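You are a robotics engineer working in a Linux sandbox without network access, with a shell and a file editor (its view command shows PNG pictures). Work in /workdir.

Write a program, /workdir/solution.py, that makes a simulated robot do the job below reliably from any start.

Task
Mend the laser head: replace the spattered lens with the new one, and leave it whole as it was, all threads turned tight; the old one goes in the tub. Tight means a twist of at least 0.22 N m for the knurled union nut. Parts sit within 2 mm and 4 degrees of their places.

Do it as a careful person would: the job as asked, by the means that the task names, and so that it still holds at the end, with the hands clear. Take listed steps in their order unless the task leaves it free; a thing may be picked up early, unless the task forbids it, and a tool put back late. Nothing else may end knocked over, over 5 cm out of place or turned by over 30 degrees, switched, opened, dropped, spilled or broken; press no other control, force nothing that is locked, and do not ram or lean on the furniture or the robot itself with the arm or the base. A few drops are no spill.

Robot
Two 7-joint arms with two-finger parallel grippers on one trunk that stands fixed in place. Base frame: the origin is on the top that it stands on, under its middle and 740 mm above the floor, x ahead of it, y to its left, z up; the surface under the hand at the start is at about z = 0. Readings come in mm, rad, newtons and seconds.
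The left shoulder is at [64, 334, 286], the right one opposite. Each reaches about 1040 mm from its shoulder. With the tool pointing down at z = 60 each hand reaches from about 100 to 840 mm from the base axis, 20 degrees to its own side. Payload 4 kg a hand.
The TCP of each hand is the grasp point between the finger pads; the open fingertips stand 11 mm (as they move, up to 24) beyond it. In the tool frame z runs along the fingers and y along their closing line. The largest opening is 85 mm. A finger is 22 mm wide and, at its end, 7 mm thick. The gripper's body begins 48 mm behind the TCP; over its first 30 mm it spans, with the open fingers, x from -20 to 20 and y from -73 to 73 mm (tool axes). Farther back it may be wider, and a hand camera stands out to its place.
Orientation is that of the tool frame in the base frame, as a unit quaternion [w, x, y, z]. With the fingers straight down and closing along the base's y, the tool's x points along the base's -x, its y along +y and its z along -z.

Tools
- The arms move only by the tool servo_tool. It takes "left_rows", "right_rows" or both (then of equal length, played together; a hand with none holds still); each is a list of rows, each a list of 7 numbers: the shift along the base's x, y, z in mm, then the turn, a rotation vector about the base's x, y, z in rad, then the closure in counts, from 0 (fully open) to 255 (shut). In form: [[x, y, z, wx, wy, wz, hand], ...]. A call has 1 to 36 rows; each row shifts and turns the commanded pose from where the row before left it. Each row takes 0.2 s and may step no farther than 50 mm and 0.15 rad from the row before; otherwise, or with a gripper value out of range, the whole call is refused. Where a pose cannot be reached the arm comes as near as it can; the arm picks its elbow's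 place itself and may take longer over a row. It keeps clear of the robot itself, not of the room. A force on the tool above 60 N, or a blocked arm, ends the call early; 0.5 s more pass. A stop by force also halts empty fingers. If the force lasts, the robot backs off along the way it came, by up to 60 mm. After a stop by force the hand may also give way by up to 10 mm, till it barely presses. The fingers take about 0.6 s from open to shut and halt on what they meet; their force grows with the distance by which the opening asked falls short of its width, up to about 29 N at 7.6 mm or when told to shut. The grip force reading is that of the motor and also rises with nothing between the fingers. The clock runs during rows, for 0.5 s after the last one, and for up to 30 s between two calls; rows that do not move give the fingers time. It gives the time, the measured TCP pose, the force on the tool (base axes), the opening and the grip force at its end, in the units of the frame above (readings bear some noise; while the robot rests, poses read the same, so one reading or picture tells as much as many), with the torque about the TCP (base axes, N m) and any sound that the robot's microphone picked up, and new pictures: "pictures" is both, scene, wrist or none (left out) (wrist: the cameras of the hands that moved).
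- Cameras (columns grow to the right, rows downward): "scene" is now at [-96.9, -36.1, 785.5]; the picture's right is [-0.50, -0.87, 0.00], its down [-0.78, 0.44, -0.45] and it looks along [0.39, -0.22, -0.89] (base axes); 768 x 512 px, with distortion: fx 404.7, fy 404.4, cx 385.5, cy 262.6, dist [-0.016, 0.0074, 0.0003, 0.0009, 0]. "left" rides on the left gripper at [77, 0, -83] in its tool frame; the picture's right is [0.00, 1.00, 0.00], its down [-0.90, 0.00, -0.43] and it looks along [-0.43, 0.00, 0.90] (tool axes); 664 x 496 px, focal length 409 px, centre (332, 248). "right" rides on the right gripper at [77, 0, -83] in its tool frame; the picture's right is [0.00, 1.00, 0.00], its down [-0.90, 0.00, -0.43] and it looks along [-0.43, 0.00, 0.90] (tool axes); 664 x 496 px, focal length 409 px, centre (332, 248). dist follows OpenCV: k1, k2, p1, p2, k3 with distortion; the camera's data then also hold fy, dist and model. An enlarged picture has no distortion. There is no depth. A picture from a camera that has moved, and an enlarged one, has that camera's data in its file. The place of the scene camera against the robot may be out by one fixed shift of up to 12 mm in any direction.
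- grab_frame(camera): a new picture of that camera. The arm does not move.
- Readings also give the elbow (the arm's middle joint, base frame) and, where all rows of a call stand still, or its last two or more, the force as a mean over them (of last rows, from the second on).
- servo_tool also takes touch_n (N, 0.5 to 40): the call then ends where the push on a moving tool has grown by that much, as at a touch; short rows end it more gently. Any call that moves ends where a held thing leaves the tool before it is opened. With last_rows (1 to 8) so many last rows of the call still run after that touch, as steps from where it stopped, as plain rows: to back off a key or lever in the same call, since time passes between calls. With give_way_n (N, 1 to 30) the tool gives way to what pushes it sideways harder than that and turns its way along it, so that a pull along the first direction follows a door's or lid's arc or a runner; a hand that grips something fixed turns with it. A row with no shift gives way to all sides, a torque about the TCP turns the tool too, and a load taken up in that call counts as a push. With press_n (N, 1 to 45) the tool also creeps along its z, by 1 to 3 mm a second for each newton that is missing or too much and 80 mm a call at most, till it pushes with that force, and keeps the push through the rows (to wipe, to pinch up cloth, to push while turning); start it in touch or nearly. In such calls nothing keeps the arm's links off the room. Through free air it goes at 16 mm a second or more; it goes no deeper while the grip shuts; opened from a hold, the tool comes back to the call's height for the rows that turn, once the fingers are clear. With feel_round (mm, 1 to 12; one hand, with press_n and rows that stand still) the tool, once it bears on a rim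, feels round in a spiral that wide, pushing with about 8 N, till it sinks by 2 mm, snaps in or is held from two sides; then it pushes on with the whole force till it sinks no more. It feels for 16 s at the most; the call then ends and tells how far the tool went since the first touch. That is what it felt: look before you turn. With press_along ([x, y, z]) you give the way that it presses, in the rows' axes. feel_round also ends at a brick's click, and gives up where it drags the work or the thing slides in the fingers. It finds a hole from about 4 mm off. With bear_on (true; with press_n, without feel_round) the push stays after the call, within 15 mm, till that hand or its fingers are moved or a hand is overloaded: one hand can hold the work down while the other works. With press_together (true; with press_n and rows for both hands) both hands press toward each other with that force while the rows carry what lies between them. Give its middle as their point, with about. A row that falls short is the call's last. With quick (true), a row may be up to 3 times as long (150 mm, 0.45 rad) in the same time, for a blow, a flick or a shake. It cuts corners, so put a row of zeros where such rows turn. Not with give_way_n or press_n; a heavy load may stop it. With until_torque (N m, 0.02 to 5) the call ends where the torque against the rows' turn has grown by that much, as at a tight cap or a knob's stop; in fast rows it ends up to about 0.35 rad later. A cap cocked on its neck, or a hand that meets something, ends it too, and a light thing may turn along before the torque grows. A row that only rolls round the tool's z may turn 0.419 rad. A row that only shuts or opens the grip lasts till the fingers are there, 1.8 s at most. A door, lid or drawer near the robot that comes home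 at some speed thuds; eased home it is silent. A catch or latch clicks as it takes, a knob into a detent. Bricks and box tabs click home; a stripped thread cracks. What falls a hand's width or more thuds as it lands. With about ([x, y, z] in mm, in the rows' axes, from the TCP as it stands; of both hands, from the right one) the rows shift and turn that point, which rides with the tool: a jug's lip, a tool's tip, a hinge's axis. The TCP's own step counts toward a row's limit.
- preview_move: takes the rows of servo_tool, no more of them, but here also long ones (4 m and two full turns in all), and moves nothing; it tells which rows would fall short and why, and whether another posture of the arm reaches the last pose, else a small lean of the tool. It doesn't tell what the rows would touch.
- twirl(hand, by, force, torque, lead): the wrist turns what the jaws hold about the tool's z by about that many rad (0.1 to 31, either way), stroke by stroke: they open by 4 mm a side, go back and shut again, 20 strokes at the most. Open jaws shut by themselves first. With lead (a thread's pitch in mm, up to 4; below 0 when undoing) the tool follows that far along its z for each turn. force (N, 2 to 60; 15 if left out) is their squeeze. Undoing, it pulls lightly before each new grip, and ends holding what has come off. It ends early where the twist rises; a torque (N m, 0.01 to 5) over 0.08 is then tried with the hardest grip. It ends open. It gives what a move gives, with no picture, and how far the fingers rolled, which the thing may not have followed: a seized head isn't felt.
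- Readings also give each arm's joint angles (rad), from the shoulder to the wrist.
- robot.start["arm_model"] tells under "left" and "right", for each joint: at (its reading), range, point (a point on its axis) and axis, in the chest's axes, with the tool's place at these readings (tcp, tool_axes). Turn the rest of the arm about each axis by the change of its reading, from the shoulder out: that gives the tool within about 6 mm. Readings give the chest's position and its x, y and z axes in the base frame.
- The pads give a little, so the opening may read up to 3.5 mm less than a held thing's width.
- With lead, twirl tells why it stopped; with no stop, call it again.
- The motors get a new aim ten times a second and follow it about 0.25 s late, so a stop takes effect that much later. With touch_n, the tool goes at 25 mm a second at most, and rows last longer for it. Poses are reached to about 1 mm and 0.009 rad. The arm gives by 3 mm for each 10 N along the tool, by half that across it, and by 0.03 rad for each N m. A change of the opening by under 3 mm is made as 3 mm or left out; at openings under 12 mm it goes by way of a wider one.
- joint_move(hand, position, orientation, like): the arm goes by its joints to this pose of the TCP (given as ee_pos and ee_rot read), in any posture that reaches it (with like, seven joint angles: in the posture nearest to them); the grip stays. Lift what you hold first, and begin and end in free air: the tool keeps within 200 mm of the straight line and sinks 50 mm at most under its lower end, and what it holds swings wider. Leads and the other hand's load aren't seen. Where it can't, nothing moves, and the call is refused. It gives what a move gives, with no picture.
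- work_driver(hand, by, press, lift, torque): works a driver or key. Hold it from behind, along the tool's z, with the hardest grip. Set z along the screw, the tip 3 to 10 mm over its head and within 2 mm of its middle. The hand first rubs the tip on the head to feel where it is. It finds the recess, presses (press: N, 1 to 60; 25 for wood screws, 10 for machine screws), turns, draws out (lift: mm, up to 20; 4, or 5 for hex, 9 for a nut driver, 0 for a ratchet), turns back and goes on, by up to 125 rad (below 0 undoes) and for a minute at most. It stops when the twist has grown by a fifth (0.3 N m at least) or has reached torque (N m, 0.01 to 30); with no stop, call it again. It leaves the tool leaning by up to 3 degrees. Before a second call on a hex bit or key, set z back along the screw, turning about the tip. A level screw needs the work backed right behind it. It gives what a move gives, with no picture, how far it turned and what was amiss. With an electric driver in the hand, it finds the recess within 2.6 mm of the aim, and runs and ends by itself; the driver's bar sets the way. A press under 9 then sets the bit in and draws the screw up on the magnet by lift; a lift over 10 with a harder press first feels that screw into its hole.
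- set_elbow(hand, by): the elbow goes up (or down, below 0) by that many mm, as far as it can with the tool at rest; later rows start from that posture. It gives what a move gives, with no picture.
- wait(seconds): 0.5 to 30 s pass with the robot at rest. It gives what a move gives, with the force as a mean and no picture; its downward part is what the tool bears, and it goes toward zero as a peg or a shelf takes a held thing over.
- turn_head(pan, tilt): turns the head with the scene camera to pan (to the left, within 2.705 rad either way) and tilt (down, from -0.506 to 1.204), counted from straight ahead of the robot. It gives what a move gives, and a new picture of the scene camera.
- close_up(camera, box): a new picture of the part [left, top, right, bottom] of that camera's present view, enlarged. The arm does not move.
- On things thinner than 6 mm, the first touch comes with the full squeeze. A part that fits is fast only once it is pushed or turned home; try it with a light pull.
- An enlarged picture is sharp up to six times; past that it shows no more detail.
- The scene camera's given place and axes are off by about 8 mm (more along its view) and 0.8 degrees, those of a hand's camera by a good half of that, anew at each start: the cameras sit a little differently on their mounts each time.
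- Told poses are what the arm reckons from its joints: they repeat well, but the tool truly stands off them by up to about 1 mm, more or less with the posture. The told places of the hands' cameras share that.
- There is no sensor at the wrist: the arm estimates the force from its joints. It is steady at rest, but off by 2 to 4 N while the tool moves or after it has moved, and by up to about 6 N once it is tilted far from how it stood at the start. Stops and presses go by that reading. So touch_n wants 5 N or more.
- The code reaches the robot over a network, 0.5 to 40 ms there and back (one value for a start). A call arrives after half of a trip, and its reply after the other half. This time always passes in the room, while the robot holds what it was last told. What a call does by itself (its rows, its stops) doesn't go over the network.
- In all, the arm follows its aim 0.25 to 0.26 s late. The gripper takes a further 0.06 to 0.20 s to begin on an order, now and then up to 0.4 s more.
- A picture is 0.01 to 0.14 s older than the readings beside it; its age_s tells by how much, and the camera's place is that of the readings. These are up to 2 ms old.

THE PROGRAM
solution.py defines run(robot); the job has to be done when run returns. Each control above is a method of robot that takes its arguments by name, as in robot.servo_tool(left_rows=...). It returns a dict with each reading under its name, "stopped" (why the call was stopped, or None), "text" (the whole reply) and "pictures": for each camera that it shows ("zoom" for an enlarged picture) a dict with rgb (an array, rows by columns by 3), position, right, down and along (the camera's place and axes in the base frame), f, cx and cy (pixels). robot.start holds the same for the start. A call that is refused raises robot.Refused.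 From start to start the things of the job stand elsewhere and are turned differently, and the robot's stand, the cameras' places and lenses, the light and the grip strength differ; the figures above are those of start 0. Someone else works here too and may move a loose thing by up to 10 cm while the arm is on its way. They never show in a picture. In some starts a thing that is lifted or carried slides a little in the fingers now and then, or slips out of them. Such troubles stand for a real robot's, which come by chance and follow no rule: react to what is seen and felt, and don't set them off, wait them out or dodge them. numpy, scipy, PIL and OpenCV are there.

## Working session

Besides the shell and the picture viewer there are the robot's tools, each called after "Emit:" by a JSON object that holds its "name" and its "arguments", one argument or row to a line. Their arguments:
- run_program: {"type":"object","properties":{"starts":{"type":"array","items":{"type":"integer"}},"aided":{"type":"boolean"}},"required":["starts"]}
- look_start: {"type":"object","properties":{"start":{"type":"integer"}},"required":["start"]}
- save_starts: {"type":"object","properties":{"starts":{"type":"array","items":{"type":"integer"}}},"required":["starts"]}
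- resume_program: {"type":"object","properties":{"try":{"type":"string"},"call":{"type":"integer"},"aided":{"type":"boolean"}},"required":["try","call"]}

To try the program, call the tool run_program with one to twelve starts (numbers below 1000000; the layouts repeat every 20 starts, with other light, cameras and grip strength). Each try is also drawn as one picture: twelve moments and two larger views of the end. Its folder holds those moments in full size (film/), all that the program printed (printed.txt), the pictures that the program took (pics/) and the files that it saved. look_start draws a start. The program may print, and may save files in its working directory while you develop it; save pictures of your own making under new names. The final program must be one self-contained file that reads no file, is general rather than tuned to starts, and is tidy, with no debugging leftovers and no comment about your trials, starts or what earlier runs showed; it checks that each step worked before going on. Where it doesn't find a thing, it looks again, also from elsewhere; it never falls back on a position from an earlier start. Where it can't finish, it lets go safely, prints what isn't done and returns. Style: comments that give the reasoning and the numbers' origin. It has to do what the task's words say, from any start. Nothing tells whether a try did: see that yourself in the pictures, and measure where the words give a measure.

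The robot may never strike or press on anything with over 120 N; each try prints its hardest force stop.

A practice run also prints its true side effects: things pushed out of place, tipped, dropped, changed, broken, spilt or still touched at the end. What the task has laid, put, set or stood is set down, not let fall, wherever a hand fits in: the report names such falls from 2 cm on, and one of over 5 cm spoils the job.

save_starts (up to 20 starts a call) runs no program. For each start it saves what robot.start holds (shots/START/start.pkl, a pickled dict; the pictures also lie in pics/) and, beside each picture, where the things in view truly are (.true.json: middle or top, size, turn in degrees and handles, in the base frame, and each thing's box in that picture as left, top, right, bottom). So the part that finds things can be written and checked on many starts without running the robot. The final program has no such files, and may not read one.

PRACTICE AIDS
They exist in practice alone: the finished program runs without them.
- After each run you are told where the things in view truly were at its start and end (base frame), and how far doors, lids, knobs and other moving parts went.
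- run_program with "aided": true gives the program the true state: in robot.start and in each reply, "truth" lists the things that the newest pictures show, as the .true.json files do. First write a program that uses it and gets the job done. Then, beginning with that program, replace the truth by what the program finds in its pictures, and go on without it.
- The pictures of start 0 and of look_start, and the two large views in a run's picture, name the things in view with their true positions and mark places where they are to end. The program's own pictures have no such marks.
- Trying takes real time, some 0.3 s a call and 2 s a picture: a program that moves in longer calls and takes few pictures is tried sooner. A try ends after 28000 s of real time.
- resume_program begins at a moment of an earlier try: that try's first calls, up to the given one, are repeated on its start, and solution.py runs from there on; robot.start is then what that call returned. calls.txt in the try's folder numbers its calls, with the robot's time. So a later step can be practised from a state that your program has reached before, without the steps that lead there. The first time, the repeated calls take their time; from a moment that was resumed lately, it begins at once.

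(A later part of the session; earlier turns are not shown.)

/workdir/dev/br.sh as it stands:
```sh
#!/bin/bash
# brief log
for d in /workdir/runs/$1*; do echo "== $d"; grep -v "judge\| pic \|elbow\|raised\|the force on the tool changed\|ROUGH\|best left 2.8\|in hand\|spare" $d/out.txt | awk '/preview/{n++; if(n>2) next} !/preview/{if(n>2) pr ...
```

Emit:
{"name": "run_program", "arguments": {
  "starts": [8,9,10,11,12,13,14,15,16,17,18,19],
  "aided": true
}}

```text
start 8: the program ran to its end; ended at 928 s after 591 calls; force stops 0; side effects: head nozzle was dropped, not set down; union nut was dropped, not set down; picture: runs/049_start8/film.png
truly, at the start (base frame, mm): new lens middle [84.0, 176.0, 8.0], turned 100.0 degrees; welding nozzle middle [175.0, 0.0, 150.0], turned -90.0 degrees; knurled union nut middle [175.0, 0.0, 114.0], turned -90.0 degrees; used tub top [175.0, -185.0, 4.0], turned -90.0 degrees; laser head leaflet middle [421.0, 114.0, 133.0], turned -79.0 degrees
truly, at the end (base frame, mm): welding nozzle middle [175.0, -1.0, 150.0], turned -38.0 degrees; knurled union nut middle [175.0, 0.0, 114.0], turned 121.0 degrees; spattered lens middle [177.0, -185.0, 12.0], turned -43.0 degrees; used tub top [175.0, -185.0, 4.0], turned -90.0 degrees
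Looking for it, as the union nut slipped out of the fingers.
Looking for it, as the nozzle slipped out of the fingers.
Looking for it, as the spattered lens slipped out of the fingers.
Looking for it, as the nozzle slipped out of the fingers.
The laser head is mended.

start 9: the program ran to its end; ended at 879 s after 675 calls; force stops 0; side effects: none; picture: runs/049_start9/film.png
truly, at the start (base frame, mm): new lens middle [285.0, -34.0, 8.0], turned 55.0 degrees; welding nozzle middle [275.0, 50.0, 150.0], turned -90.0 degrees; knurled union nut middle [275.0, 50.0, 114.0], turned -90.0 degrees; used tub top [275.0, -135.0, 4.0], turned -90.0 degrees; laser head leaflet middle [478.0, 21.0, 133.0], turned -92.0 degrees; tub middle [275.0, -135.0, 16.0], turned -90.0 degrees; optics pad middle [270.0, 220.0, 3.0], turned -90.0 degrees
truly, at the end (base frame, mm): new lens middle [275.0, 50.0, 107.0], turned 92.0 degrees; welding nozzle middle [276.0, 50.0, 150.0], turned -75.0 degrees; knurled union nut middle [341.0, 310.0, 18.0], turned -5.0 degrees; spattered lens middle [277.0, -143.0, 12.0], turned -60.0 degrees; used tub top [276.0, -143.0, 4.0], turned -93.0 degrees
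Looking for it, as the union nut slipped out of the fingers.
Looking for it, as the nozzle slipped out of the fingers.
Once more, as the new lens lies otherwise than it seemed.
Once more, as no grip had room at the nozzle.
Once more, as no grip had room at the nozzle.
Once more, as no grip had room at the nozzle.
Looking for it, as the nozzle slipped out of the fingers.
Once more, as no grip had room at the nozzle.
Looking for it, as the nozzle slipped out of the fingers.
Once more, as no grip had room at the nozzle.
Once more, as the union nut is not where it should be.
Once more, as the left arm finds no way there.
Once more, as the left arm finds no way there.
Once more, as the left arm finds no way there.
Once more, as the left arm finds no way there.
Once more, as the left arm finds no way there.
Once more, as the left arm finds no way there.
Once more, as the left arm finds no way there.
Once more, as the left arm finds no way there.
Once more, as the left arm finds no way there.
Once more, as the left arm finds no way there.
Once more, as the left arm finds no way there.
Once more, as the left arm finds no way there.
Once more, as the left arm finds no way there.
Once more, as the left arm finds no way there.
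Once more, as the left arm finds no way there.
Once more, as the left arm finds no way there.
Once more, as the left arm finds no way there.
Once more, as the left arm finds no way there.
Once more, as the left arm finds no way there.
Once more, as the left arm finds no way there.
Stopping, as too much went wrong.
Not done: the union nut is not in its place on the head; the union nut is not tight.

start 10: the program ran to its end; ended at 742 s after 481 calls; force stops 0; side effects: none; picture: runs/049_start10/film.png
truly, at the start (base frame, mm): new lens middle [136.0, 88.0, 8.0], turned -116.0 degrees; welding nozzle middle [275.0, 50.0, 150.0], turned -90.0 degrees; knurled union nut middle [275.0, 50.0, 114.0], turned -90.0 degrees; used tub top [275.0, -135.0, 4.0], turned -90.0 degrees; laser head leaflet middle [498.0, -56.0, 133.0], turned -77.0 degrees
truly, at the end (base frame, mm): welding nozzle middle [275.0, 50.0, 150.0], turned -90.0 degrees; knurled union nut middle [275.0, 50.0, 114.0], turned 55.0 degrees; spattered lens middle [276.0, -135.0, 12.0], turned -60.0 degrees; used tub top [275.0, -135.0, 4.0], turned -90.0 degrees
Looking for it, as the nozzle slipped out of the fingers.
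Looking for it, as the nozzle slipped out of the fingers.
Looking for it, as the new lens slipped out of the fingers.
Looking for it, as the union nut slipped out of the fingers.
The laser head is mended.

start 11: the program ran to its end; ended at 823 s after 514 calls; force stops 0; side effects: none; picture: runs/049_start11/film.png
truly, at the start (base frame, mm): new lens middle [160.0, -103.0, 8.0], turned -92.0 degrees; welding nozzle middle [275.0, 0.0, 150.0], turned -90.0 degrees; knurled union nut middle [275.0, 0.0, 114.0], turned -90.0 degrees; used tub top [275.0, -185.0, 4.0], turned -90.0 degrees; laser head leaflet middle [579.0, 47.0, 133.0], turned -79.0 degrees; optics pad middle [270.0, 170.0, 3.0], turned -90.0 degrees; tub middle [275.0, -185.0, 16.0], turned -90.0 degrees
truly, at the end (base frame, mm): welding nozzle middle [275.0, 0.0, 150.0], turned -104.0 degrees; knurled union nut middle [275.0, 0.0, 114.0], turned 10.0 degrees; spattered lens middle [278.0, -185.0, 12.0], turned -66.0 degrees; used tub top [275.0, -185.0, 4.0], turned -90.0 degrees
Looking for it, as the union nut slipped out of the fingers.
Looking for it, as the nozzle slipped out of the fingers.
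Looking for it, as the spattered lens slipped out of the fingers.
Looking for it, as the nozzle slipped out of the fingers.
The laser head is mended.

start 12: the program ran to its end; ended at 936 s after 601 calls; force stops 0; side effects: none; picture: runs/049_start12/film.png
truly, at the start (base frame, mm): new lens middle [191.0, -19.0, 14.0], turned -151.0 degrees; welding nozzle middle [225.0, 50.0, 150.0], turned -90.0 degrees; knurled union nut middle [225.0, 50.0, 114.0], turned -90.0 degrees; used tub top [225.0, -135.0, 4.0], turned -90.0 degrees; laser head leaflet middle [421.0, 113.0, 133.0], turned -97.0 degrees; optics pad middle [220.0, 220.0, 3.0], turned -90.0 degrees; tub middle [225.0, -135.0, 16.0], turned -90.0 degrees
truly, at the end (base frame, mm): welding nozzle middle [226.0, 50.0, 150.0], turned -83.0 degrees; knurled union nut middle [225.0, 50.0, 114.0], turned -72.0 degrees; spattered lens middle [226.0, -139.0, 12.0], turned -60.0 degrees; used tub top [225.0, -139.0, 4.0], turned -91.0 degrees
Looking for it, as the union nut slipped out of the fingers.
Once more, as the new lens lies otherwise than it seemed.
Looking for it, as the new lens slipped out of the fingers.
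Looking for it, as the new lens slipped out of the fingers.
Looking for it, as the new lens slipped out of the fingers.
The laser head is mended.

start 13: the program ran to its end; ended at 853 s after 555 calls; force stops 0; side effects: cover glass old was dropped, not set down; picture: runs/049_start13/film.png
truly, at the start (base frame, mm): new lens middle [268.0, -9.0, 8.0], turned 81.0 degrees; welding nozzle middle [175.0, 0.0, 150.0], turned -90.0 degrees; knurled union nut middle [175.0, 0.0, 114.0], turned -90.0 degrees; used tub top [175.0, -185.0, 4.0], turned -90.0 degrees; laser head leaflet middle [461.0, 53.0, 133.0], turned -105.0 degrees
truly, at the end (base frame, mm): welding nozzle middle [175.0, 0.0, 150.0], turned 151.0 degrees; knurled union nut middle [175.0, 0.0, 114.0], turned -153.0 degrees; spattered lens middle [177.0, -186.0, 12.0], turned 1.0 degrees; used tub top [175.0, -185.0, 4.0], turned -90.0 degrees
Looking for it, as the union nut slipped out of the fingers.
Looking for it, as the spattered lens slipped out of the fingers.
Once more, as the new lens seemed to have been moved.
Looking for it, as the new lens slipped out of the fingers.
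Looking for it, as the nozzle slipped out of the fingers.
Once more, as no grip had room at the nozzle.
The laser head is mended.

start 14: the program ran to its end; ended at 945 s after 506 calls; force stops 0; side effects: none; picture: runs/049_start14/film.png
truly, at the start (base frame, mm): new lens middle [68.0, 97.0, 8.0], turned 42.0 degrees; welding nozzle middle [225.0, 100.0, 150.0], turned -90.0 degrees; knurled union nut middle [225.0, 100.0, 114.0], turned -90.0 degrees; used tub top [225.0, -85.0, 4.0], turned -90.0 degrees; laser head leaflet middle [502.0, 85.0, 133.0], turned -98.0 degrees; optics pad middle [220.0, 270.0, 3.0], turned -90.0 degrees; tub middle [225.0, -85.0, 16.0], turned -90.0 degrees
truly, at the end (base frame, mm): new lens middle [68.0, 97.0, 8.0], turned 42.0 degrees; welding nozzle middle [225.0, 99.0, 150.0], turned -90.0 degrees; knurled union nut middle [231.0, 105.0, 171.0], turned 161.0 degrees; spattered lens middle [225.0, 100.0, 106.0], turned -90.0 degrees; used tub top [225.0, -85.0, 4.0], turned -90.0 degrees
Looking for it, as the union nut slipped out of the fingers.
Stopping, as the union nut was not found.
Not done: the new lens is not in its place on the head; the union nut is not in its place on the head; the union nut is not tight; the spattered lens is not set down in the tub.

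start 15: the program ran to its end; ended at 878 s after 555 calls; force stops 0; side effects: none; picture: runs/049_start15/film.png
truly, at the start (base frame, mm): new lens middle [164.0, 67.0, 8.0], turned -172.0 degrees; welding nozzle middle [275.0, -50.0, 150.0], turned -90.0 degrees; knurled union nut middle [275.0, -50.0, 114.0], turned -90.0 degrees; used tub top [275.0, -235.0, 4.0], turned -90.0 degrees; laser head leaflet middle [636.0, -75.0, 133.0], turned -87.0 degrees; tub middle [275.0, -235.0, 16.0], turned -90.0 degrees
truly, at the end (base frame, mm): welding nozzle middle [275.0, -50.0, 150.0], turned -7.0 degrees; knurled union nut middle [275.0, -50.0, 114.0], turned 79.0 degrees; spattered lens middle [275.0, -235.0, 22.0], turned -120.0 degrees; used tub top [275.0, -235.0, 4.0], turned -90.0 degrees
Looking for it, as the union nut slipped out of the fingers.
Looking for it, as the union nut slipped out of the fingers.
Looking for it, as the nozzle slipped out of the fingers.
Once more, as the spattered lens is not where it should be.
Looking for it, as the new lens slipped out of the fingers.
The laser head is mended.

start 16: the program ran to its end; ended at 823 s after 524 calls; force stops 0; side effects: none; picture: runs/049_start16/film.png
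truly, at the start (base frame, mm): new lens middle [256.0, 160.0, 13.0], turned -133.0 degrees; welding nozzle middle [275.0, -50.0, 150.0], turned -90.0 degrees; knurled union nut middle [275.0, -50.0, 114.0], turned -90.0 degrees; used tub top [275.0, -235.0, 4.0], turned -90.0 degrees; optics pad middle [281.0, 112.0, 3.0], turned -116.0 degrees; laser head leaflet middle [636.0, -69.0, 133.0], turned -83.0 degrees
truly, at the end (base frame, mm): welding nozzle middle [275.0, -50.0, 150.0], turned -110.0 degrees; knurled union nut middle [275.0, -50.0, 114.0], turned 126.0 degrees; spattered lens middle [275.0, -235.0, 12.0], turned -60.0 degrees; used tub top [275.0, -235.0, 4.0], turned -90.0 degrees
Looking for it, as the new lens slipped out of the fingers.
Looking for it, as the new lens slipped out of the fingers.
Looking for it, as the new lens slipped out of the fingers.
Looking for it, as the new lens slipped out of the fingers.
Looking for it, as the union nut slipped out of the fingers.
The laser head is mended.

start 17: the program ran to its end; ended at 836 s after 654 calls; force stops 0; side effects: none; picture: runs/049_start17/film.png
truly, at the start (base frame, mm): new lens middle [325.0, 207.0, 14.0], turned -29.0 degrees; welding nozzle middle [225.0, 50.0, 150.0], turned -90.0 degrees; knurled union nut middle [225.0, 50.0, 114.0], turned -90.0 degrees; used tub top [225.0, -135.0, 4.0], turned -90.0 degrees; laser head leaflet middle [573.0, -83.0, 133.0], turned -100.0 degrees; tub middle [225.0, -135.0, 16.0], turned -90.0 degrees; optics pad middle [297.0, 182.0, 3.0], turned -55.0 degrees
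truly, at the end (base frame, mm): new lens middle [225.0, 50.0, 107.0], turned -127.0 degrees; welding nozzle middle [225.0, 49.0, 150.0], turned -71.0 degrees; knurled union nut middle [365.0, -11.0, 18.0], turned -16.0 degrees; spattered lens middle [226.0, -135.0, 12.0], turned -59.0 degrees; used tub top [225.0, -135.0, 4.0], turned -90.0 degrees
Looking for it, as the nozzle slipped out of the fingers.
Looking for it, as the spattered lens slipped out of the fingers.
Looking for it, as the new lens slipped out of the fingers.
Once more, as the new lens is not where it should be.
Looking for it, as the new lens slipped out of the fingers.
Looking for it, as the nozzle slipped out of the fingers.
Once more, as no grip had room at the nozzle.
Once more, as the union nut lies otherwise than it seemed.
Once more, as the left arm finds no way there.
Once more, as the left arm finds no way there.
Once more, as the left arm finds no way there.
Once more, as the left arm finds no way there.
Once more, as the left arm finds no way there.
Once more, as the left arm finds no way there.
Once more, as the left arm finds no way there.
Once more, as the left arm finds no way there.
Once more, as the left arm finds no way there.
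Once more, as the left arm finds no way there.
Once more, as the left arm finds no way there.
Once more, as the left arm finds no way there.
Once more, as the left arm finds no way there.
Once more, as the left arm finds no way there.
Once more, as the left arm finds no way there.
Once more, as the left arm finds no way there.
Once more, as the left arm finds no way there.
Once more, as the left arm finds no way there.
Once more, as the left arm finds no way there.
Once more, as the left arm finds no way there.
Once more, as the left arm finds no way there.
Once more, as the left arm finds no way there.
Once more, as the left arm finds no way there.
Stopping, as too much went wrong.
Not done: the union nut is not in its place on the head; the union nut is not tight.

start 18: the program ran to its end; ended at 1325 s after 869 calls; force stops 0; side effects: none; picture: runs/049_start18/film.png
truly, at the start (base frame, mm): new lens middle [113.0, 3.0, 8.0], turned -157.0 degrees; welding nozzle middle [275.0, 50.0, 150.0], turned -90.0 degrees; knurled union nut middle [275.0, 50.0, 114.0], turned -90.0 degrees; used tub top [275.0, -135.0, 4.0], turned -90.0 degrees; laser head leaflet middle [491.0, 15.0, 133.0], turned -100.0 degrees; optics pad middle [270.0, 220.0, 3.0], turned -90.0 degrees; tub middle [275.0, -135.0, 16.0], turned -90.0 degrees
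truly, at the end (base frame, mm): welding nozzle middle [275.0, 50.0, 150.0], turned -84.0 degrees; knurled union nut middle [275.0, 50.0, 114.0], turned 67.0 degrees; spattered lens middle [259.0, -137.0, 12.0], turned -40.0 degrees; used tub top [230.0, -132.0, 4.0], turned -72.0 degrees
Looking for it, as the new lens slipped out of the fingers.
Looking for it, as the new lens slipped out of the fingers.
Looking for it, as the new lens slipped out of the fingers.
Once more, as no grip had room at the new lens.
Once more, as no grip had room at the new lens.
Once more, as the tub seemed to have been moved.
Once more, as no grip had room at the new lens.
Once more, as no grip had room at the new lens.
Once more, as no grip had room at the new lens.
Once more, as no grip had room at the new lens.
Once more, as no grip had room at the new lens.
Once more, as no grip had room at the new lens.
Once more, as no grip had room at the new lens.
Looking for it, as the new lens slipped out of the fingers.
Once more, as the spattered lens seemed to have been moved.
The laser head is mended.

start 19: the program ran to its end; ended at 815 s after 539 calls; force stops 0; side effects: none; picture: runs/049_start19/film.png
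truly, at the start (base frame, mm): new lens middle [395.0, 160.0, 8.0], turned -74.0 degrees; welding nozzle middle [275.0, -50.0, 150.0], turned -90.0 degrees; knurled union nut middle [275.0, -50.0, 114.0], turned -90.0 degrees; used tub top [275.0, -235.0, 4.0], turned -90.0 degrees; laser head leaflet middle [514.0, -101.0, 133.0], turned -97.0 degrees; optics pad middle [270.0, 120.0, 3.0], turned -90.0 degrees; tub middle [275.0, -235.0, 16.0], turned -90.0 degrees
truly, at the end (base frame, mm): welding nozzle middle [275.0, -50.0, 150.0], turned -162.0 degrees; knurled union nut middle [275.0, -50.0, 114.0], turned 67.0 degrees; spattered lens middle [277.0, -236.0, 12.0], turned -59.0 degrees; used tub top [275.0, -235.0, 4.0], turned -90.0 degrees
Looking for it, as the nozzle slipped out of the fingers.
Looking for it, as the nozzle slipped out of the fingers.
Looking for it, as the nozzle slipped out of the fingers.
Looking for it, as the nozzle slipped out of the fingers.
The laser head is mended.
```

```bash
cd /workdir; for s in 9 17; do dev/br.sh 049_start$s 200 | grep -v "   q\|SEE\|GRIP\|tub (" | grep -B22 -A8 -m1 "finds no way"; done; dev/br.sh 049_start14 170 | grep -v "   q\|best \|SEE\|GRIP\|tub (\|preview" | sed -n '/dropped/,$p' | head -24
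```

```text
 694.7 #448 best left 14.29 [311.71 356.55  27.81] 1.16 [ 0.36 -0.57 -0.74] 2
 709.7 #456 STEP load nozzle ['new lens'] [] left [-1.3  0.8 -0.6  2.5 -1.1  0.3 -0.1]
 714.2 #460    preview: left hand would fall short: row 3, 4, 5, 6, 7, 8, 9, 10 (row 3: joint 4 at its end (1 is at the shoulder); short by 23.0 mm and 0.122 rad; a
 714.2 #461    preview: left hand would fall short: row 4, 5, 6, 7, 8, 9, 10 (row 4: joint 4 at its end (1 is at the shoulder); short by 95.0 mm and 0.524 rad; anot
 714.2 #462 best left -7.11 [ 299.72 -267.66   56.93] 0.25 [ 0.43 -0.76 -0.49] 32
 734.0 #470 set down nozzle [ 310. -286.    0.] [-0. -0.  1.] -8.73
 737.3 #473 STEP load None ['new lens'] [] left [ 0.9  1.  -0.6  2.2  2.7  1.3 -2.6]
 740.1 #476 best left 2.28 [ 310.45 -285.09   47.66] 0.1 [-0.01  0.01 -1.  ] 18
 751.8 #484 STEP load nozzle ['new lens'] [] left [ 1.5  1.2  0.8  0.9  2.4 -1.4 -2.9]
 761.7 #493 on head nozzle 0.51 [-0.1 -1.  -1.8]
 764.1 #497 head [275.18  50.13   0.  ] 0.79
 764.1 #497 STEP load None ['new lens', 'nozzle'] [] left [ 1.9  0.4  1.4  1.9  2.7 -1.2 -2.6]
 767.4 #500 best left 7.26 [356.51 238.63  44.6 ] -0.52 [-0.  0. -1.] 7
 770.5 #504 SETBACK the union nut is not where it should be
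 775.5 #507 STEP load None ['new lens', 'nozzle'] ['union nut'] left [ 0.9  0.3  0.7  2.2  2.8 -0.7 -2.2]
 794.9 #521 INSPECT union nut c [368.21 251.23  17.75] tilt 1.05 sure 0.84 ERR [ 0.2  0.2 -0.3] true tilt 0
 794.9 #521 STEP load None ['new lens', 'nozzle'] [] left [ 1.1  0.5  1.1  2.2  2.5 -0.8 -1.6]
 800.0 #524 best left 7.79 [368.29 250.75  44.66] -0.85 [-0.    0.02 -1.  ] 2
 808.1 #532 STEP load union nut ['new lens', 'nozzle'] [] left [ 0.6  0.5  0.4  2.3  2.7 -0.5 -1.8]
 808.1 #534    preview: left hand would fall short: row 6, 7 (row 6: joint 6, 7 at its end (1 is at the shoulder); short by 54.0 mm and 0.541 rad; another posture o
 808.1 #535    preview: left hand would fall short: row 6, 7 (row 6: joint 6, 7 at its end (1 is at the shoulder); short by 57.0 mm and 0.559 rad; another posture o
   ( 4 previews)
 808.1 #537 SETBACK the left arm finds no way there
 809.9 #538 STEP load union nut ['new lens', 'nozzle'] [] left [ 0.6  0.5  0.5  2.2  2.8 -0.5 -1.9]
 809.9 #540    preview: left hand would fall short: row 6, 7 (row 6: joint 6, 7 at its end (1 is at the shoulder); short by 54.0 mm and 0.541 rad; another posture o
 809.9 #541    preview: left hand would fall short: row 6, 7 (row 6: joint 6, 7 at its end (1 is at the shoulder); short by 57.0 mm and 0.559 rad; another posture o
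   ( 4 previews)
 809.9 #543 SETBACK the left arm finds no way there
 811.8 #544 STEP load union nut ['new lens', 'nozzle'] [] left [ 0.7  0.4  0.5  2.2  2.8 -0.6 -1.9]
 811.8 #546    preview: left hand would fall short: row 6, 7 (row 6: joint 6, 7 at its end (1 is at the shoulder); short by 54.0 mm and 0.541 rad; another posture o
 811.8 #547    preview: left hand would fall short: row 6, 7 (row 6: joint 6, 7 at its end (1 is at the shoulder); short by 57.0 mm and 0.559 rad; another posture o
 645.0 #414 STEP load nozzle ['new lens'] [] left [ 0.7  0.7 -0.4  1.9  0.4  0.6 -0. ]
 645.0 #417 best left 45.7 [314.35 300.21  32.46] 1.17 [-0.01 -0.01 -1.  ] 92
 660.1 #424 set down nozzle [332.66 331.87  20.68] [-0.49 -0.85 -0.17] -0.3
 662.5 #427 STEP load None ['new lens'] [] left [ 0.2  0.3  0.2  2.4 -0.1  0.5 -1. ]
 663.7 #429 best left 14.18 [306.44 289.46  27.7 ] -1.05 [ 0.32  0.59 -0.74] 2
 678.1 #437 STEP load nozzle ['new lens'] [] left [ 0.9  0.8 -0.2  2.5  1.2  0.8 -0.1]
 678.1 #440 best left -10.1 [360.01 -52.32  46.11] -1.17 [ 0.   -0.84 -0.54] 86
 695.0 #447 set down nozzle [360. -68.   0.] [0. 0. 1.] 2.18
 697.4 #450 STEP load None ['new lens'] [] left [-0.5  1.2 -1.1  2.3 -0.  -0.1  1.6]
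 703.4 #453 best left 2.21 [360.55 -67.93  48.27] 0.09 [-0.    0.01 -1.  ] 18
 715.2 #461 STEP load nozzle ['new lens'] [] left [ 1.4  0.8  0.8  1.7  2.4 -1.  -2.6]
 726.2 #471 on head nozzle -0.08 [-1.2 -0.3 -1.8]
 728.6 #475 head [224.98  49.09   0.  ] 0.78
 728.6 #475 STEP load None ['new lens', 'nozzle'] [] left [ 2.2  0.4  1.6  2.   2.7 -1.2 -2.5]
 732.3 #478 best left 2.3 [365.39  49.51  44.11] 0.06 [-0.01  0.01 -1.  ] 18
 736.0 #482 SETBACK the union nut lies otherwise than it seemed
 742.4 #485 STEP load None ['new lens', 'nozzle'] [] left [ 1.2  0.5  0.7  1.9  2.7 -0.9 -2.8]
 743.4 #487 best left 2.9 [365.95  56.55  44.12] -0.6 [-0.02  0.01 -1.  ] 18
 752.5 #495 STEP load union nut ['new lens', 'nozzle'] [] left [ 1.1  0.6  0.5  2.   2.6 -0.7 -2. ]
 752.5 #497    preview: left hand would fall short: row 6, 7 (row 6: joint 6, 7 at its end (1 is at the shoulder); short by 37.0 mm and 0.593 rad; another posture o
 752.5 #498    preview: left hand would fall short: row 5, 6, 7 (row 5: joint 6, 7 at its end (1 is at the shoulder); short by 4.0 mm and 0.07 rad; another posture 
   ( 3 previews)
 752.5 #499 SETBACK the left arm finds no way there
 754.4 #500 STEP load union nut ['new lens', 'nozzle'] [] left [ 1.1  0.6  0.6  1.9  2.7 -0.7 -2.1]
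 754.4 #502    preview: left hand would fall short: row 6, 7 (row 6: joint 6, 7 at its end (1 is at the shoulder); short by 37.0 mm and 0.593 rad; another posture o
 754.4 #503    preview: left hand would fall short: row 5, 6, 7 (row 5: joint 6, 7 at its end (1 is at the shoulder); short by 4.0 mm and 0.07 rad; another posture 
   ( 3 previews)
 754.4 #504 SETBACK the left arm finds no way there
 756.2 #505 STEP load union nut ['new lens', 'nozzle'] [] left [ 1.1  0.6  0.6  1.9  2.7 -0.8 -2.1]
 756.2 #507    preview: left hand would fall short: row 6, 7 (row 6: joint 6, 7 at its end (1 is at the shoulder); short by 37.0 mm and 0.593 rad; another posture o
 756.2 #508    preview: left hand would fall short: row 5, 6, 7 (row 5: joint 6, 7 at its end (1 is at the shoulder); short by 4.0 mm and 0.07 rad; another posture 
```

```bash
cd /workdir; for s in 8 13; do dev/br.sh 049_start$s 150 | grep  "dropped\|INSPECT\|set down\|on head\|STEP\|MOVED\|drag" | cut -c1-140; done
```

```text
  95.9 #59 STEP load None ['spattered lens', 'nozzle', 'union nut'] [] right [ 1.3  0.2  0.1  1.9 -0.   1.  -2.3]
 271.9 #148 STEP load union nut ['spattered lens', 'nozzle'] [] left [ 0.9  0.2 -0.4  1.9  0.1  1.1  2.3]
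 278.4 #152 MOVED knurled union nut [ 369. -242.   30.] [ 362. -238.   27.] 90 hand [ 252.6 -101.7  262.5]
 278.4 #153 ROUND dropped union nut at [ 252.85 -101.22  220.31] -> [ 362. -238.   27.] 90
 278.4 #153 STEP load None ['spattered lens', 'nozzle'] ['union nut'] left [ 1.1  0.4 -0.1  1.5  0.   1.3  1. ]
 298.4 #169 INSPECT union nut none
 316.3 #181 INSPECT union nut c [ 362.4  -237.33   27.68] tilt 90.11 sure 0.87 ERR [0.4 0.7 0.7] true tilt 90
 316.3 #181 STEP load None ['spattered lens', 'nozzle'] [] left [ 1.   1.  -0.2  0.9  0.2  1.3  0.7]
 330.6 #189 STEP load nozzle ['spattered lens'] [] left [ 1.1  0.3 -0.1  2.   0.1  0.9  0. ]
 335.6 #194 ROUND dropped nozzle at [ 290.99 -102.28  144.88] -> [313. -55.  14.] 100
 338.9 #196 STEP load None ['spattered lens'] ['nozzle'] left [ 1.1  0.5 -0.   1.4  0.   1.2 -0. ]
 351.9 #208 INSPECT nozzle c [313.63 -54.75  13.17] tilt 100.27 sure 0.75 ERR [ 0.6  0.3 -0.8] true tilt 100
 351.9 #208 STEP load None ['spattered lens'] [] left [ 0.8  0.6 -0.3  1.7  0.2  0.9  0.6]
 363.8 #216 STEP load spattered lens [] [] left [ 1.1  0.3 -0.2  2.1  0.1  0.8 -0. ]
 367.8 #220 ROUND dropped spattered lens at [173.52 -59.69 144.91] -> [175.   0. 107.] 0
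 371.1 #222 STEP load None [] ['spattered lens'] left [ 1.1  0.3 -0.2  1.8  0.1  1.  -0.3]
 384.9 #234 INSPECT spattered lens c [175.24  -0.1  106.79] tilt 0.28 sure 0.91 ERR [ 0.2 -0.1 -0.2] true tilt 0
 384.9 #234 STEP load None ['spattered lens'] [] left [ 0.9  0.3 -0.4  2.   0.2  0.8  0.6]
 399.1 #242 STEP load spattered lens [] [] left [ 1.   0.3 -0.3  2.1  0.1  0.8 -0. ]
 411.3 #254 set down spattered lens [ 177. -185.    4.] [0. 0. 1.] 0.14
 413.3 #257 STEP load None [] [] left [ 1.3  0.8 -0.   1.6  0.   0.8 -0.8]
 438.9 #270 STEP load new lens [] [] right [ 1.4  0.8 -0.3  1.6  0.3  0.7 -0.9]
 447.7 #279 on head new lens 0.32 [-1.  -0.2  0.4]
 449.9 #283 STEP load None ['new lens'] [] right [ 0.9  0.3 -0.5  2.   0.2  0.8 -0.2]
 473.4 #296 STEP load nozzle ['new lens'] [] left [ 1.4  0.8  0.7  1.8 -0.7  0.8  2.7]
 490.7 #307 set down nozzle [ 292.04 -141.39   20.68] [-0.    0.99 -0.17] -0.45
 493.1 #310 STEP load None ['new lens'] [] left [ 1.5  0.7  0.7  1.6 -0.5  1.   0.9]
 508.6 #320 STEP load nozzle ['new lens'] [] left [ 1.2  0.8  0.7  2.3 -2.1  1.  -0.5]
 527.0 #331 set down nozzle [ 292. -100.    0.] [-0. -0.  1.] 1.46
 529.5 #334 STEP load None ['new lens'] [] left [ 1.   1.   0.9  2.5 -1.9  1.7  3. ]
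 543.6 #345 STEP load nozzle ['new lens'] [] left [ 1.7  0.9  1.1  1.7 -0.9  1.1  0.7]
 550.7 #351 ROUND dropped nozzle at [233.71 -48.83 145.46] -> [322. -61.  14.] 100
 553.9 #353 STEP load None ['new lens'] ['nozzle', 'new lens'] left [ 1.4  0.3  0.4  1.7 -0.1  1.1  0.1]
 566.5 #365 INSPECT nozzle c [321.95 -61.32  13.74] tilt 99.58 sure 0.69 ERR [-0.  -0.3 -0.3] true tilt 100
 566.5 #365 STEP load None ['new lens'] ['new lens'] left [ 1.   0.6  0.1  1.7 -0.1  0.9  0.9]
 583.9 #377 INSPECT new lens c [174.71   0.1  106.67] tilt 0.38 sure 0.92 ERR [-0.3  0.1 -0.3] true tilt 0
 583.9 #377 STEP load None ['new lens'] [] left [ 1.2  0.3 -0.   2.   0.   0.8  0.8]
 601.5 #387 STEP load nozzle ['new lens'] [] left [1.  0.7 0.  1.7 0.  0.7 1.1]
 614.8 #397 set down nozzle [288.18 -69.39  20.68] [-0.    0.99 -0.17] -0.4
 617.2 #400 STEP load None ['new lens'] [] left [ 1.1  0.5  0.1  1.9 -0.1  0.8  0.6]
 637.6 #412 STEP load nozzle ['new lens'] [] right [ 0.9  1.  -0.4  1.4  0.6  1.5  0.1]
 654.6 #422 set down nozzle [ 292. -100.    0.] [-0.  0.  1.] -1.13
 657.1 #425 STEP load None ['new lens'] [] right [-0.8  1.3 -1.1  2.   0.2  0.9  1.8]
 682.6 #438 STEP load nozzle ['new lens'] [] left [ 1.1  0.7 -0.   1.7  0.   0.7 -0. ]
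 690.8 #447 on head nozzle -0.28 [ 2.8  0.4 -0.7]
 693.2 #451 STEP load None ['new lens', 'nozzle'] [] left [ 1.1  0.2 -0.1  1.9  0.   1.1 -0. ]
 710.8 #463 STEP load union nut ['new lens', 'nozzle'] [] right [ 0.2  0.7  0.4  2.  -0.7  1.1 -0.2]
 726.8 #473 set down union nut [ 314. -180.    0.] [-0. -0.  1.] 0.11
 729.0 #476 STEP load None ['new lens', 'nozzle'] [] right [-1.1  1.1 -0.7  2.3 -0.5  0.5  2.6]
 752.1 #489 STEP load union nut ['new lens', 'nozzle'] [] left [ 1.1  0.9 -0.1  1.3  0.1  1.  -0. ]
 769.8 #499 on head union nut 0.09 [-0.5  1.3  1.9]
 772.0 #502 STEP load None ['new lens', 'nozzle', 'union nut'] [] left [ 1.4  0.2  0.3  2.  -0.1  0.9 -1.9]
 918.2 #584 STEP load None ['new lens', 'nozzle', 'union nut'] [] left [ 1.4  0.8  0.3  1.4 -0.1  1.6  0.2]
  96.6 #58 STEP load None ['spattered lens', 'nozzle', 'union nut'] [] right [ 1.3  0.2  0.1  1.9 -0.   1.  -2.3]
 275.0 #146 STEP load union nut ['spattered lens', 'nozzle'] [] left [ 0.7  0.2 -0.6  1.8  0.1  1.1  2.3]
 281.6 #151 ROUND dropped union nut at [229.35  72.79 220.67] -> [310.  78.  18.] 0
 281.6 #151 STEP load None ['spattered lens', 'nozzle'] ['union nut'] left [ 0.7  0.1 -0.4  2.   0.   1.1  1. ]
 298.5 #163 INSPECT union nut c [309.64  78.4   17.69] tilt 0.15 sure 0.82 ERR [-0.4  0.4 -0.3] true tilt 0
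 298.5 #163 STEP load None ['spattered lens', 'nozzle'] [] left [ 0.4  0.4 -0.6  2.   0.3  0.8  0.5]
 315.7 #171 STEP load nozzle ['spattered lens'] [] left [ 0.7  0.3 -0.7  2.   0.3  0.9 -0.2]
 325.7 #180 set down nozzle [270. 188.   0.] [ 0. -0.  1.] 0.19
 328.2 #183 STEP load None ['spattered lens'] [] left [ 0.3  0.2 -0.4  2.4  0.2  0.6 -0.2]
 338.3 #191 STEP load spattered lens [] [] left [ 0.8  0.4 -0.6  2.   0.3  0.8 -0.2]
 343.2 #195 ROUND dropped spattered lens at [ 174.39 -178.81  140.96] -> [ 175. -157.   12.] 0
 346.6 #197 STEP load None [] ['spattered lens'] left [ 1.1  0.6 -0.4  1.4  0.2  1.2 -1. ]
 359.8 #209 INSPECT spattered lens c [ 175.16 -156.21   10.85] tilt 0.33 sure 0.92 ERR [ 0.2  0.8 -1.1] true tilt 0
 359.8 #209 STEP load None [] [] left [ 0.9  0.8 -0.8  1.6  0.6  1.1  0.3]
 377.4 #216 STEP load None [] ['new lens', 'new lens'] left [ 1.3  0.4  0.4  1.9 -0.2  0.9 -0.3]
 390.7 #228 INSPECT new lens c [267.55  -8.25   7.14] tilt 0.15 sure 0.95 ERR [-0.5  0.8 -0.9] true tilt 0
 390.7 #228 STEP load None [] [] left [ 1.   0.4  0.   1.9 -0.   0.8  0.8]
 406.0 #238 STEP load new lens [] [] left [ 1.2  0.6  0.3  2.  -0.4  0.6 -0.2]
 412.0 #243 ROUND dropped new lens at [174.58   0.37 123.76] -> [301.  35.   8.] 0
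 415.3 #245 STEP load None [] ['new lens'] left [ 1.4  0.2  0.2  2.  -0.1  0.9  0.1]
 431.6 #257 INSPECT new lens c [300.39  35.04   7.66] tilt 0.1 sure 0.92 ERR [-0.6  0.  -0.3] true tilt 0
 431.6 #257 STEP load None [] [] left [ 0.9  0.4  0.   2.  -0.   0.7  0.8]
 445.6 #267 STEP load new lens [] [] left [ 0.9  0.6  0.   2.1 -0.1  0.5  0.8]
 453.9 #276 on head new lens 0.29 [-0.3 -1.2  3.1]
 456.0 #280 STEP load None ['new lens'] [] left [ 1.3  0.3  0.1  2.  -0.   0.8  0. ]
 467.9 #290 STEP load nozzle ['new lens'] [] left [ 0.8  0.4  0.2  2.5 -0.3  0.3  0.4]
 473.2 #295 ROUND dropped nozzle at [214.94  80.34 145.12] -> [321. 121.  14.] 100
 476.6 #297 STEP load None ['new lens'] ['nozzle'] left [ 1.1  0.1  0.1  2.1 -0.   1.   0. ]
 496.4 #313 INSPECT nozzle c [321.04 120.57  13.97] tilt 100.27 sure 0.87 ERR [ 0.  -0.4 -0. ] true tilt 100
 496.4 #313 STEP load None ['new lens'] [] left [ 0.7  0.3 -0.   2.1  0.   0.7  0.8]
 509.0 #319 drag nozzle False [-14.24  53.13   0.  ] [305.7 126.4  58.8] [ 2.5 -0.2  2.8] True
 512.3 #320 MOVED welding nozzle [321. 118.  14.] [310. 141.  14.] 100 hand [305.7 126.4  58.8]
 512.3 #320 dragged [291.3 179.5  56.5] [ 1.2 -1.2  1.8] 13.4
 517.3 #324 STEP load None ['new lens'] ['nozzle'] left [ 0.9  0.2  0.4  2.3 -0.1  0.7 -0.4]
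 529.3 #336 INSPECT nozzle c [309.82 141.16  13.85] tilt 100.18 sure 0.86 ERR [-0.2  0.2 -0.1] true tilt 100
 529.3 #336 STEP load None ['new lens'] [] left [ 0.6  0.3 -0.1  2.2  0.   0.7  0.8]
 544.1 #346 STEP load nozzle ['new lens'] [] left [ 0.3  0.5 -0.1  2.3 -0.7  0.4  0.6]
 558.1 #356 set down nozzle [249.43 152.08  20.68] [ 0.49  0.86 -0.17] -0.6
 560.6 #359 STEP load None ['new lens'] [] left [ 1.   0.3  0.5  2.4 -0.3  0.5 -1.3]
 572.2 #369 STEP load nozzle ['new lens'] [] left [-0.   0.8  0.1  2.3 -0.9  0.9 -0. ]
 590.1 #379 set down nozzle [270. 188.   0.] [-0. -0.  1.] -0.63
 592.6 #382 STEP load None ['new lens'] [] left [-1.2  1.  -0.6  2.4 -0.4  0.6  2.6]
 608.7 #393 STEP load nozzle ['new lens'] [] left [ 0.6  0.4  0.1  2.4 -0.   0.3  0. ]
 617.5 #402 on head nozzle 0.25 [ 3.3 -1.5  0.6]
 620.2 #406 STEP load None ['new lens', 'nozzle'] [] left [ 1.   0.2 -0.2  1.9  0.1  1.  -0.1]
 632.5 #416 STEP load union nut ['new lens', 'nozzle'] [] left [ 0.7  0.5 -0.1  2.1  0.1  0.5  0.1]
 650.4 #426 on head union nut 0.14 [ 0.5 -0.5  1.6]
 652.6 #429 STEP load None ['new lens', 'nozzle', 'union nut'] [] left [ 1.2  0.2 -0.1  2.   0.   0.9 -2. ]
 819.4 #523 STEP load None ['new lens', 'nozzle', 'union nut'] [] left [1.3 0.8 0.1 1.4 0.  1.6 0.1]
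 831.4 #533 STEP load spattered lens ['new lens', 'nozzle', 'union nut'] [] left [1.3 0.7 0.  1.7 0.  0.7 0.1]
 842.5 #545 set down spattered lens [ 176. -185.    4.] [ 0. -0.  1.] -0.13
 844.5 #548 STEP load None ['new lens', 'nozzle', 'union nut'] [] left [ 1.5  0.8  0.2  1.6 -0.2  0.8 -0.7]
```

```bash
cd /workdir; printf 'def run(robot):\n    pass\n' > solution.py; grep -n "" runs/049_start14/out.txt | sed -n '/dropped/,$p' | grep -v "preview\|best \|elbow\|raised" | cut -d: -f2- | cut -c1-150 | head -50
```

```text
(no output)
```

Emit:
{"name": "resume_program", "arguments": {
  "try": "049_start8",
  "call": 210,
  "aided": true
}}

```text
start 8: the program ran to its end; ended at 357 s after 0 calls; force stops 0; side effects: none; picture: runs/050_start8/film.png
truly, at the start (base frame, mm): new lens middle [84.0, 176.0, 8.0], turned 100.0 degrees; welding nozzle middle [175.0, 0.0, 150.0], turned -90.0 degrees; knurled union nut middle [175.0, 0.0, 114.0], turned -90.0 degrees; used tub top [175.0, -185.0, 4.0], turned -90.0 degrees; laser head leaflet middle [421.0, 114.0, 133.0], turned -79.0 degrees
truly, at the end (base frame, mm): new lens middle [84.0, 176.0, 8.0], turned 100.0 degrees; welding nozzle middle [313.0, -55.0, 14.0], turned -94.0 degrees; knurled union nut middle [362.0, -238.0, 27.0], turned -139.0 degrees; spattered lens middle [175.0, 0.0, 107.0], turned -90.0 degrees; used tub top [175.0, -185.0, 4.0], turned -90.0 degrees; laser head leaflet middle [421.0, 114.0, 133.0], turned -79.0 degrees; tub middle [175.0, -185.0, 16.0], turned -90.0 degrees; optics pad middle [170.0, 170.0, 3.0], turned -90.0 degrees
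```

Emit:
{"name": "resume_program", "arguments": {
  "try": "049_start8",
  "call": 478,
  "aided": true
}}

```text
start 8: the program ran to its end; ended at 736 s after 0 calls; force stops 0; side effects: head nozzle was dropped, not set down; union nut was dropped, not set down; picture: runs/051_start8/film.png
truly, at the start (base frame, mm): new lens middle [84.0, 176.0, 8.0], turned 100.0 degrees; welding nozzle middle [175.0, 0.0, 150.0], turned -90.0 degrees; knurled union nut middle [175.0, 0.0, 114.0], turned -90.0 degrees; used tub top [175.0, -185.0, 4.0], turned -90.0 degrees; laser head leaflet middle [421.0, 114.0, 133.0], turned -79.0 degrees
truly, at the end (base frame, mm): new lens middle [175.0, 0.0, 107.0], turned 124.0 degrees; welding nozzle middle [359.0, -133.0, 14.0], turned -110.0 degrees; knurled union nut middle [314.0, -181.0, 18.0], turned 11.0 degrees; spattered lens middle [177.0, -185.0, 12.0], turned -43.0 degrees; used tub top [175.0, -185.0, 4.0], turned -90.0 degrees; tub middle [175.0, -185.0, 16.0], turned -90.0 degrees; laser head leaflet middle [421.0, 114.0, 133.0], turned -79.0 degrees; optics pad middle [170.0, 170.0, 3.0], turned -90.0 degrees
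```

```bash
cd /workdir; grep -v "preview\|best \|elbow\|raised" runs/049_start14/out.txt | awk '/SLIP/{f=1} f' | cut -c1-150 | head -40
```

```text
 281.0 #153 SLIP the union nut slipped out of the fingers [241.97 121.56 220.38]
 281.0 #153 STEP load None ['spattered lens', 'nozzle'] ['union nut', 'nozzle'] left [-0.1  0.  -0.9  2.   0.   1.1  2.1]
 287.9 #157 pic 19 search
 287.9 #157 judge union nut [159.85  77.38   0.  ] -> [153.99  82.51   2.66] tilt 26.74 0.44 0.44
 287.9 #157 judge union nut [159.27  68.    18.6 ] -> [165.88  61.64  37.52] tilt 69.85 0.48 0.48
 287.9 #157 judge union nut [165.54  66.32  18.6 ] -> [180.26  58.74  24.89] tilt 66.77 0.63 0.63
 287.9 #157 judge union nut [204.65 103.04  96.  ] -> [201.09  99.04 101.09] tilt 6.07 0.31 0.31
 287.9 #157 judge union nut [203.89 114.65 114.6 ] -> [204.78 107.01 118.23] tilt 46.8 0.53 0.53
 287.9 #157 judge union nut [203.89  92.91 114.6 ] -> [215.88  97.08 140.69] tilt 42.38 0.54 0.54
 287.9 #157 ROUGH union nut c [177.21  74.53  31.79] tilt 66.77 sure 0.63 ERR [ -50.8  -31.5 -139.2] true tilt 46
 292.1 #161 pic 20 close_view
 297.5 #165 pic 21 close_view
 297.5 #165 judge union nut [194.96  95.58   0.  ] -> [190.1   92.38   1.03] tilt 1.19 0.1 0.1
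 297.5 #165 judge union nut [201.57  76.13  26.7 ] -> [203.28  72.94  26.18] tilt 91.66 0.1 0.1
 297.5 #165 judge union nut [205.19  78.91  26.7 ] -> [205.25  83.6   24.92] tilt 94.98 0.15 0.15
 297.5 #165 judge union nut [207.97  82.54  26.7 ] -> [215.52  80.25  26.95] tilt 95.47 0.28 0.28
 297.5 #165 judge union nut [209.72  86.76  26.7 ] -> [209.02  81.52  29.18] tilt 89.31 0.19 0.19
 297.5 #165 judge union nut [210.32  91.29  26.7 ] -> [207.19  88.99  31.23] tilt 96.93 0.54 0.52
 297.5 #165 judge union nut [180.44 103.66  26.7 ] -> [174.17 104.08  28.58] tilt 90.53 0.21 0.21
 297.5 #165 judge union nut [177.66 100.04  26.7 ] -> [185.14  98.06  25.54] tilt 84.71 0.24 0.24
 297.5 #165 judge union nut [175.91  95.82  26.7 ] -> [172.93  89.72  31.7 ] tilt 91.29 0.21 0.21
 297.5 #165 judge union nut [180.26  58.74  24.89] -> [183.66  58.87  24.89] tilt 66.75 0.0 0.0
 297.5 #165 judge union nut [180.26  58.74  24.89] -> [177.92  58.24  23.09] tilt 61.28 0.13 0.13
 297.5 #165 judge union nut [207.19  88.99  31.23] -> [207.18  92.22  31.4 ] tilt 106.57 0.08 0.01
 297.5 #165 judge union nut [207.19  88.99  31.23] -> [207.16  88.99  31.4 ] tilt 96.91 0.51 0.51
 297.5 #165 judge union nut [215.52  80.25  26.95] -> [218.33  83.5   35.5 ] tilt 87.84 0.18 0.01
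 297.5 #165 judge union nut [215.52  80.25  26.95] -> [215.22  79.72  28.14] tilt 94.54 0.23 0.23
 307.7 #170 pic 22 close_view
 307.7 #170 judge union nut [181.76 108.28  96.  ] -> [182.66 110.86  95.74] tilt 5.06 0.0 0.0
 307.7 #170 judge union nut [164.91 117.34 114.6 ] -> [159.4  117.69 115.09] tilt 50.0 0.44 0.44
 307.7 #170 judge union nut [160.32 112.74 114.6 ] -> [161.17 107.71 116.55] tilt 40.82 0.37 0.37
 307.7 #170 judge union nut [178.97  90.12 122.7 ] -> [180.43  89.3  124.63] tilt 97.59 0.45 0.45
 307.7 #170 judge union nut [183.19  91.87 122.7 ] -> [186.16  91.2  124.35] tilt 87.84 0.56 0.41
 307.7 #170 judge union nut [169.91 123.93 122.7 ] -> [171.88 117.32 124.75] tilt 83.46 0.56 0.54
 307.7 #170 judge union nut [165.69 122.18 122.7 ] -> [167.39 119.76 121.81] tilt 94.11 0.27 0.27
 307.7 #170 judge union nut [164.91  95.59 114.6 ] -> [162.8   98.16 115.5 ] tilt 30.69 0.68 0.58
 307.7 #170 judge union nut [171.19  93.91 114.6 ] -> [163.27  96.41 118.01] tilt 37.66 0.62 0.58
 307.7 #170 judge union nut [180.26  58.74  24.89] -> [183.66  58.87  24.89] tilt 66.75 0.0 0.0
 307.7 #170 judge union nut [180.26  58.74  24.89] -> [177.92  58.24  23.09] tilt 61.28 0.13 0.13
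 307.7 #170 judge union nut [180.26  58.74  24.89] -> [184.26  56.21  25.05] tilt 72.96 0.2 0.2
```

Emit:
{"name": "resume_program", "arguments": {
  "try": "049_start8",
  "call": 455,
  "aided": true
}}

```text
start 8: the program ran to its end; ended at 697 s after 0 calls; force stops 0; side effects: none; picture: runs/052_start8/film.png
truly, at the start (base frame, mm): new lens middle [84.0, 176.0, 8.0], turned 100.0 degrees; welding nozzle middle [175.0, 0.0, 150.0], turned -90.0 degrees; knurled union nut middle [175.0, 0.0, 114.0], turned -90.0 degrees; used tub top [175.0, -185.0, 4.0], turned -90.0 degrees; laser head leaflet middle [421.0, 114.0, 133.0], turned -79.0 degrees
truly, at the end (base frame, mm): new lens middle [175.0, 0.0, 107.0], turned 124.0 degrees; welding nozzle middle [308.0, -239.0, 14.0], turned -123.0 degrees; knurled union nut middle [357.0, -243.0, 27.0], turned -138.0 degrees; spattered lens middle [175.0, -186.0, 12.0], turned -43.0 degrees; used tub top [172.0, -186.0, 4.0], turned -90.0 degrees
```

Emit:
{"name": "resume_program", "arguments": {
  "try": "049_start8",
  "call": 340,
  "aided": true
}}

```text
start 8: the program ran to its end; ended at 537 s after 0 calls; force stops 0; side effects: none; picture: runs/053_start8/film.png
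truly, at the start (base frame, mm): new lens middle [84.0, 176.0, 8.0], turned 100.0 degrees; welding nozzle middle [175.0, 0.0, 150.0], turned -90.0 degrees; knurled union nut middle [175.0, 0.0, 114.0], turned -90.0 degrees; used tub top [175.0, -185.0, 4.0], turned -90.0 degrees; laser head leaflet middle [421.0, 114.0, 133.0], turned -79.0 degrees
truly, at the end (base frame, mm): welding nozzle middle [292.0, -97.0, 42.0], turned -148.0 degrees; knurled union nut middle [362.0, -238.0, 27.0], turned -139.0 degrees; spattered lens middle [177.0, -185.0, 12.0], turned -43.0 degrees; used tub top [175.0, -185.0, 4.0], turned -90.0 degrees; tub middle [175.0, -185.0, 16.0], turned -90.0 degrees; laser head leaflet middle [421.0, 114.0, 133.0], turned -79.0 degrees; optics pad middle [170.0, 170.0, 3.0], turned -90.0 degrees
```

```bash
cd /workdir; awk -F'#' '{split($2,a," "); if (a[1]>=451 && a[1]<=480) print}' runs/049_start8/out.txt | grep -v judge | cut -c1-170; sed -n '462,480p' runs/049_start8/calls.txt | tr '\n' ';'
```

```text
 693.2 #451 pic 91 look_at_head
 693.2 #451 head [174.73  -0.27   0.  ] 0.88
 693.2 #451 STEP load None ['new lens', 'nozzle'] [] left [ 1.1  0.2 -0.1  1.9  0.   1.1 -0. ]
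 699.4 #455 best right 11.36 [ 367.84 -243.67   40.64] -0.77 [-0.35  0.41 -0.84] 8
 702.7 #457 pic 92 look_about
 704.2 #459 pic 93 close_view
 704.2 #459 SEE union nut c [ 362.75 -236.39   27.3 ] tilt 88.99 sure 0.91 ERR [-0.3  0.6  0.3] true tilt 90
 704.2 #459 spare 17.0
 710.8 #463 STEP load union nut ['new lens', 'nozzle'] [] right [ 0.2  0.7  0.4  2.  -0.7  1.1 -0.2]
 710.8 #464 pic 94 check_grip
 710.8 #464 GRIP union nut c [ 363.06 -236.04   46.79] tilt 89.15 sure 0.78 ERR [-0.9  1.  -0.2] true tilt 90
 710.8 #464    in hand [-14.44  -0.24  25.21] [48.31  0.24]
 710.8 #465 pic 95 check_grip
 710.8 #465 GRIP union nut c [ 363.04 -235.99   46.75] tilt 89.04 sure 0.81 ERR [-1.   1.  -0.3] true tilt 90
 710.8 #465    in hand [-14.45  -0.28  25.3 ] [48.25  0.32]
 710.8 #465 elbow right 72.01 [ 340.  -283.9  597.1]
 710.8 #466 best right -8.65 [ 314.1  -193.52   25.81] 2.02 [ 0.01  0.84 -0.54] 62
 720.1 #468 pic 96 look_about
 723.4 #471 pic 97 check_grip
 723.4 #471 GRIP union nut c [ 313.45 -180.1    30.1 ] tilt 0.49 sure 0.87 ERR [-0.5 -0.1  0.1] true tilt 1
 723.4 #471    in hand [-14.13  -0.23  24.82] [47.95  0.27]
 726.8 #473    stopped: stopped in row 9 (right hand): the force on the tool changed by as much as was asked; the commanded pose now lies on the row's line, as far 
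 726.8 #473 set down union nut [ 314. -180.    0.] [-0. -0.  1.] 0.11
 729.0 #476 pic 98 close_view
 729.0 #476 SEE union nut c [ 313.34 -179.46   17.56] tilt 1.29 sure 0.9 ERR [-0.7 -0.5 -0.4] true tilt 0
 729.0 #476 STEP load None ['new lens', 'nozzle'] [] right [-1.1  1.1 -0.7  2.3 -0.5  0.5  2.6]
 729.0 #476 elbow right -182.02 [ 236.9 -661.   476. ]
 730.9 #477    raised [ 285.1 -602.   515. ] [-0.1  -0.02  0.39]
 738.4 #480 elbow left -104.8 [206.9 360.  678.9]
462 709.5 s servo_tool;463 710.8 s servo_tool;464 710.8 s close_up;465 711.3 s close_up;466 714.4 s preview_move;467 720.1 s servo_tool;468 720.1 s grab_frame;469 721.3 s servo_tool;470 723.4 s servo_tool;471 723.4 s close_up;472 724.4 s servo_tool;473 726.8 s servo_tool;474 727.7 s servo_tool;475 729.0 s servo_tool;476 729.0 s close_up;477 730.9 s set_elbow;478 731.0 s preview_move;479 737.3 s servo_tool;480 738.4 s servo_tool;
```

Emit:
{"name": "resume_program", "arguments": {
  "try": "049_start8",
  "call": 472,
  "aided": true
}}

```text
start 8: the program ran to its end; ended at 723 s after 0 calls; force stops 0; side effects: union nut is still touched; picture: runs/054_start8/film.png
truly, at the start (base frame, mm): new lens middle [84.0, 176.0, 8.0], turned 100.0 degrees; welding nozzle middle [175.0, 0.0, 150.0], turned -90.0 degrees; knurled union nut middle [175.0, 0.0, 114.0], turned -90.0 degrees; used tub top [175.0, -185.0, 4.0], turned -90.0 degrees; laser head leaflet middle [421.0, 114.0, 133.0], turned -79.0 degrees
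truly, at the end (base frame, mm): new lens middle [175.0, 0.0, 107.0], turned 124.0 degrees; welding nozzle middle [303.0, -213.0, 14.0], turned 152.0 degrees; knurled union nut middle [315.0, -181.0, 29.0], turned 30.0 degrees; spattered lens middle [175.0, -186.0, 12.0], turned -43.0 degrees; used tub top [172.0, -186.0, 4.0], turned -90.0 degrees; tub middle [172.0, -186.0, 16.0], turned -90.0 degrees; laser head leaflet middle [421.0, 114.0, 133.0], turned -79.0 degrees; optics pad middle [170.0, 170.0, 3.0], turned -90.0 degrees
```

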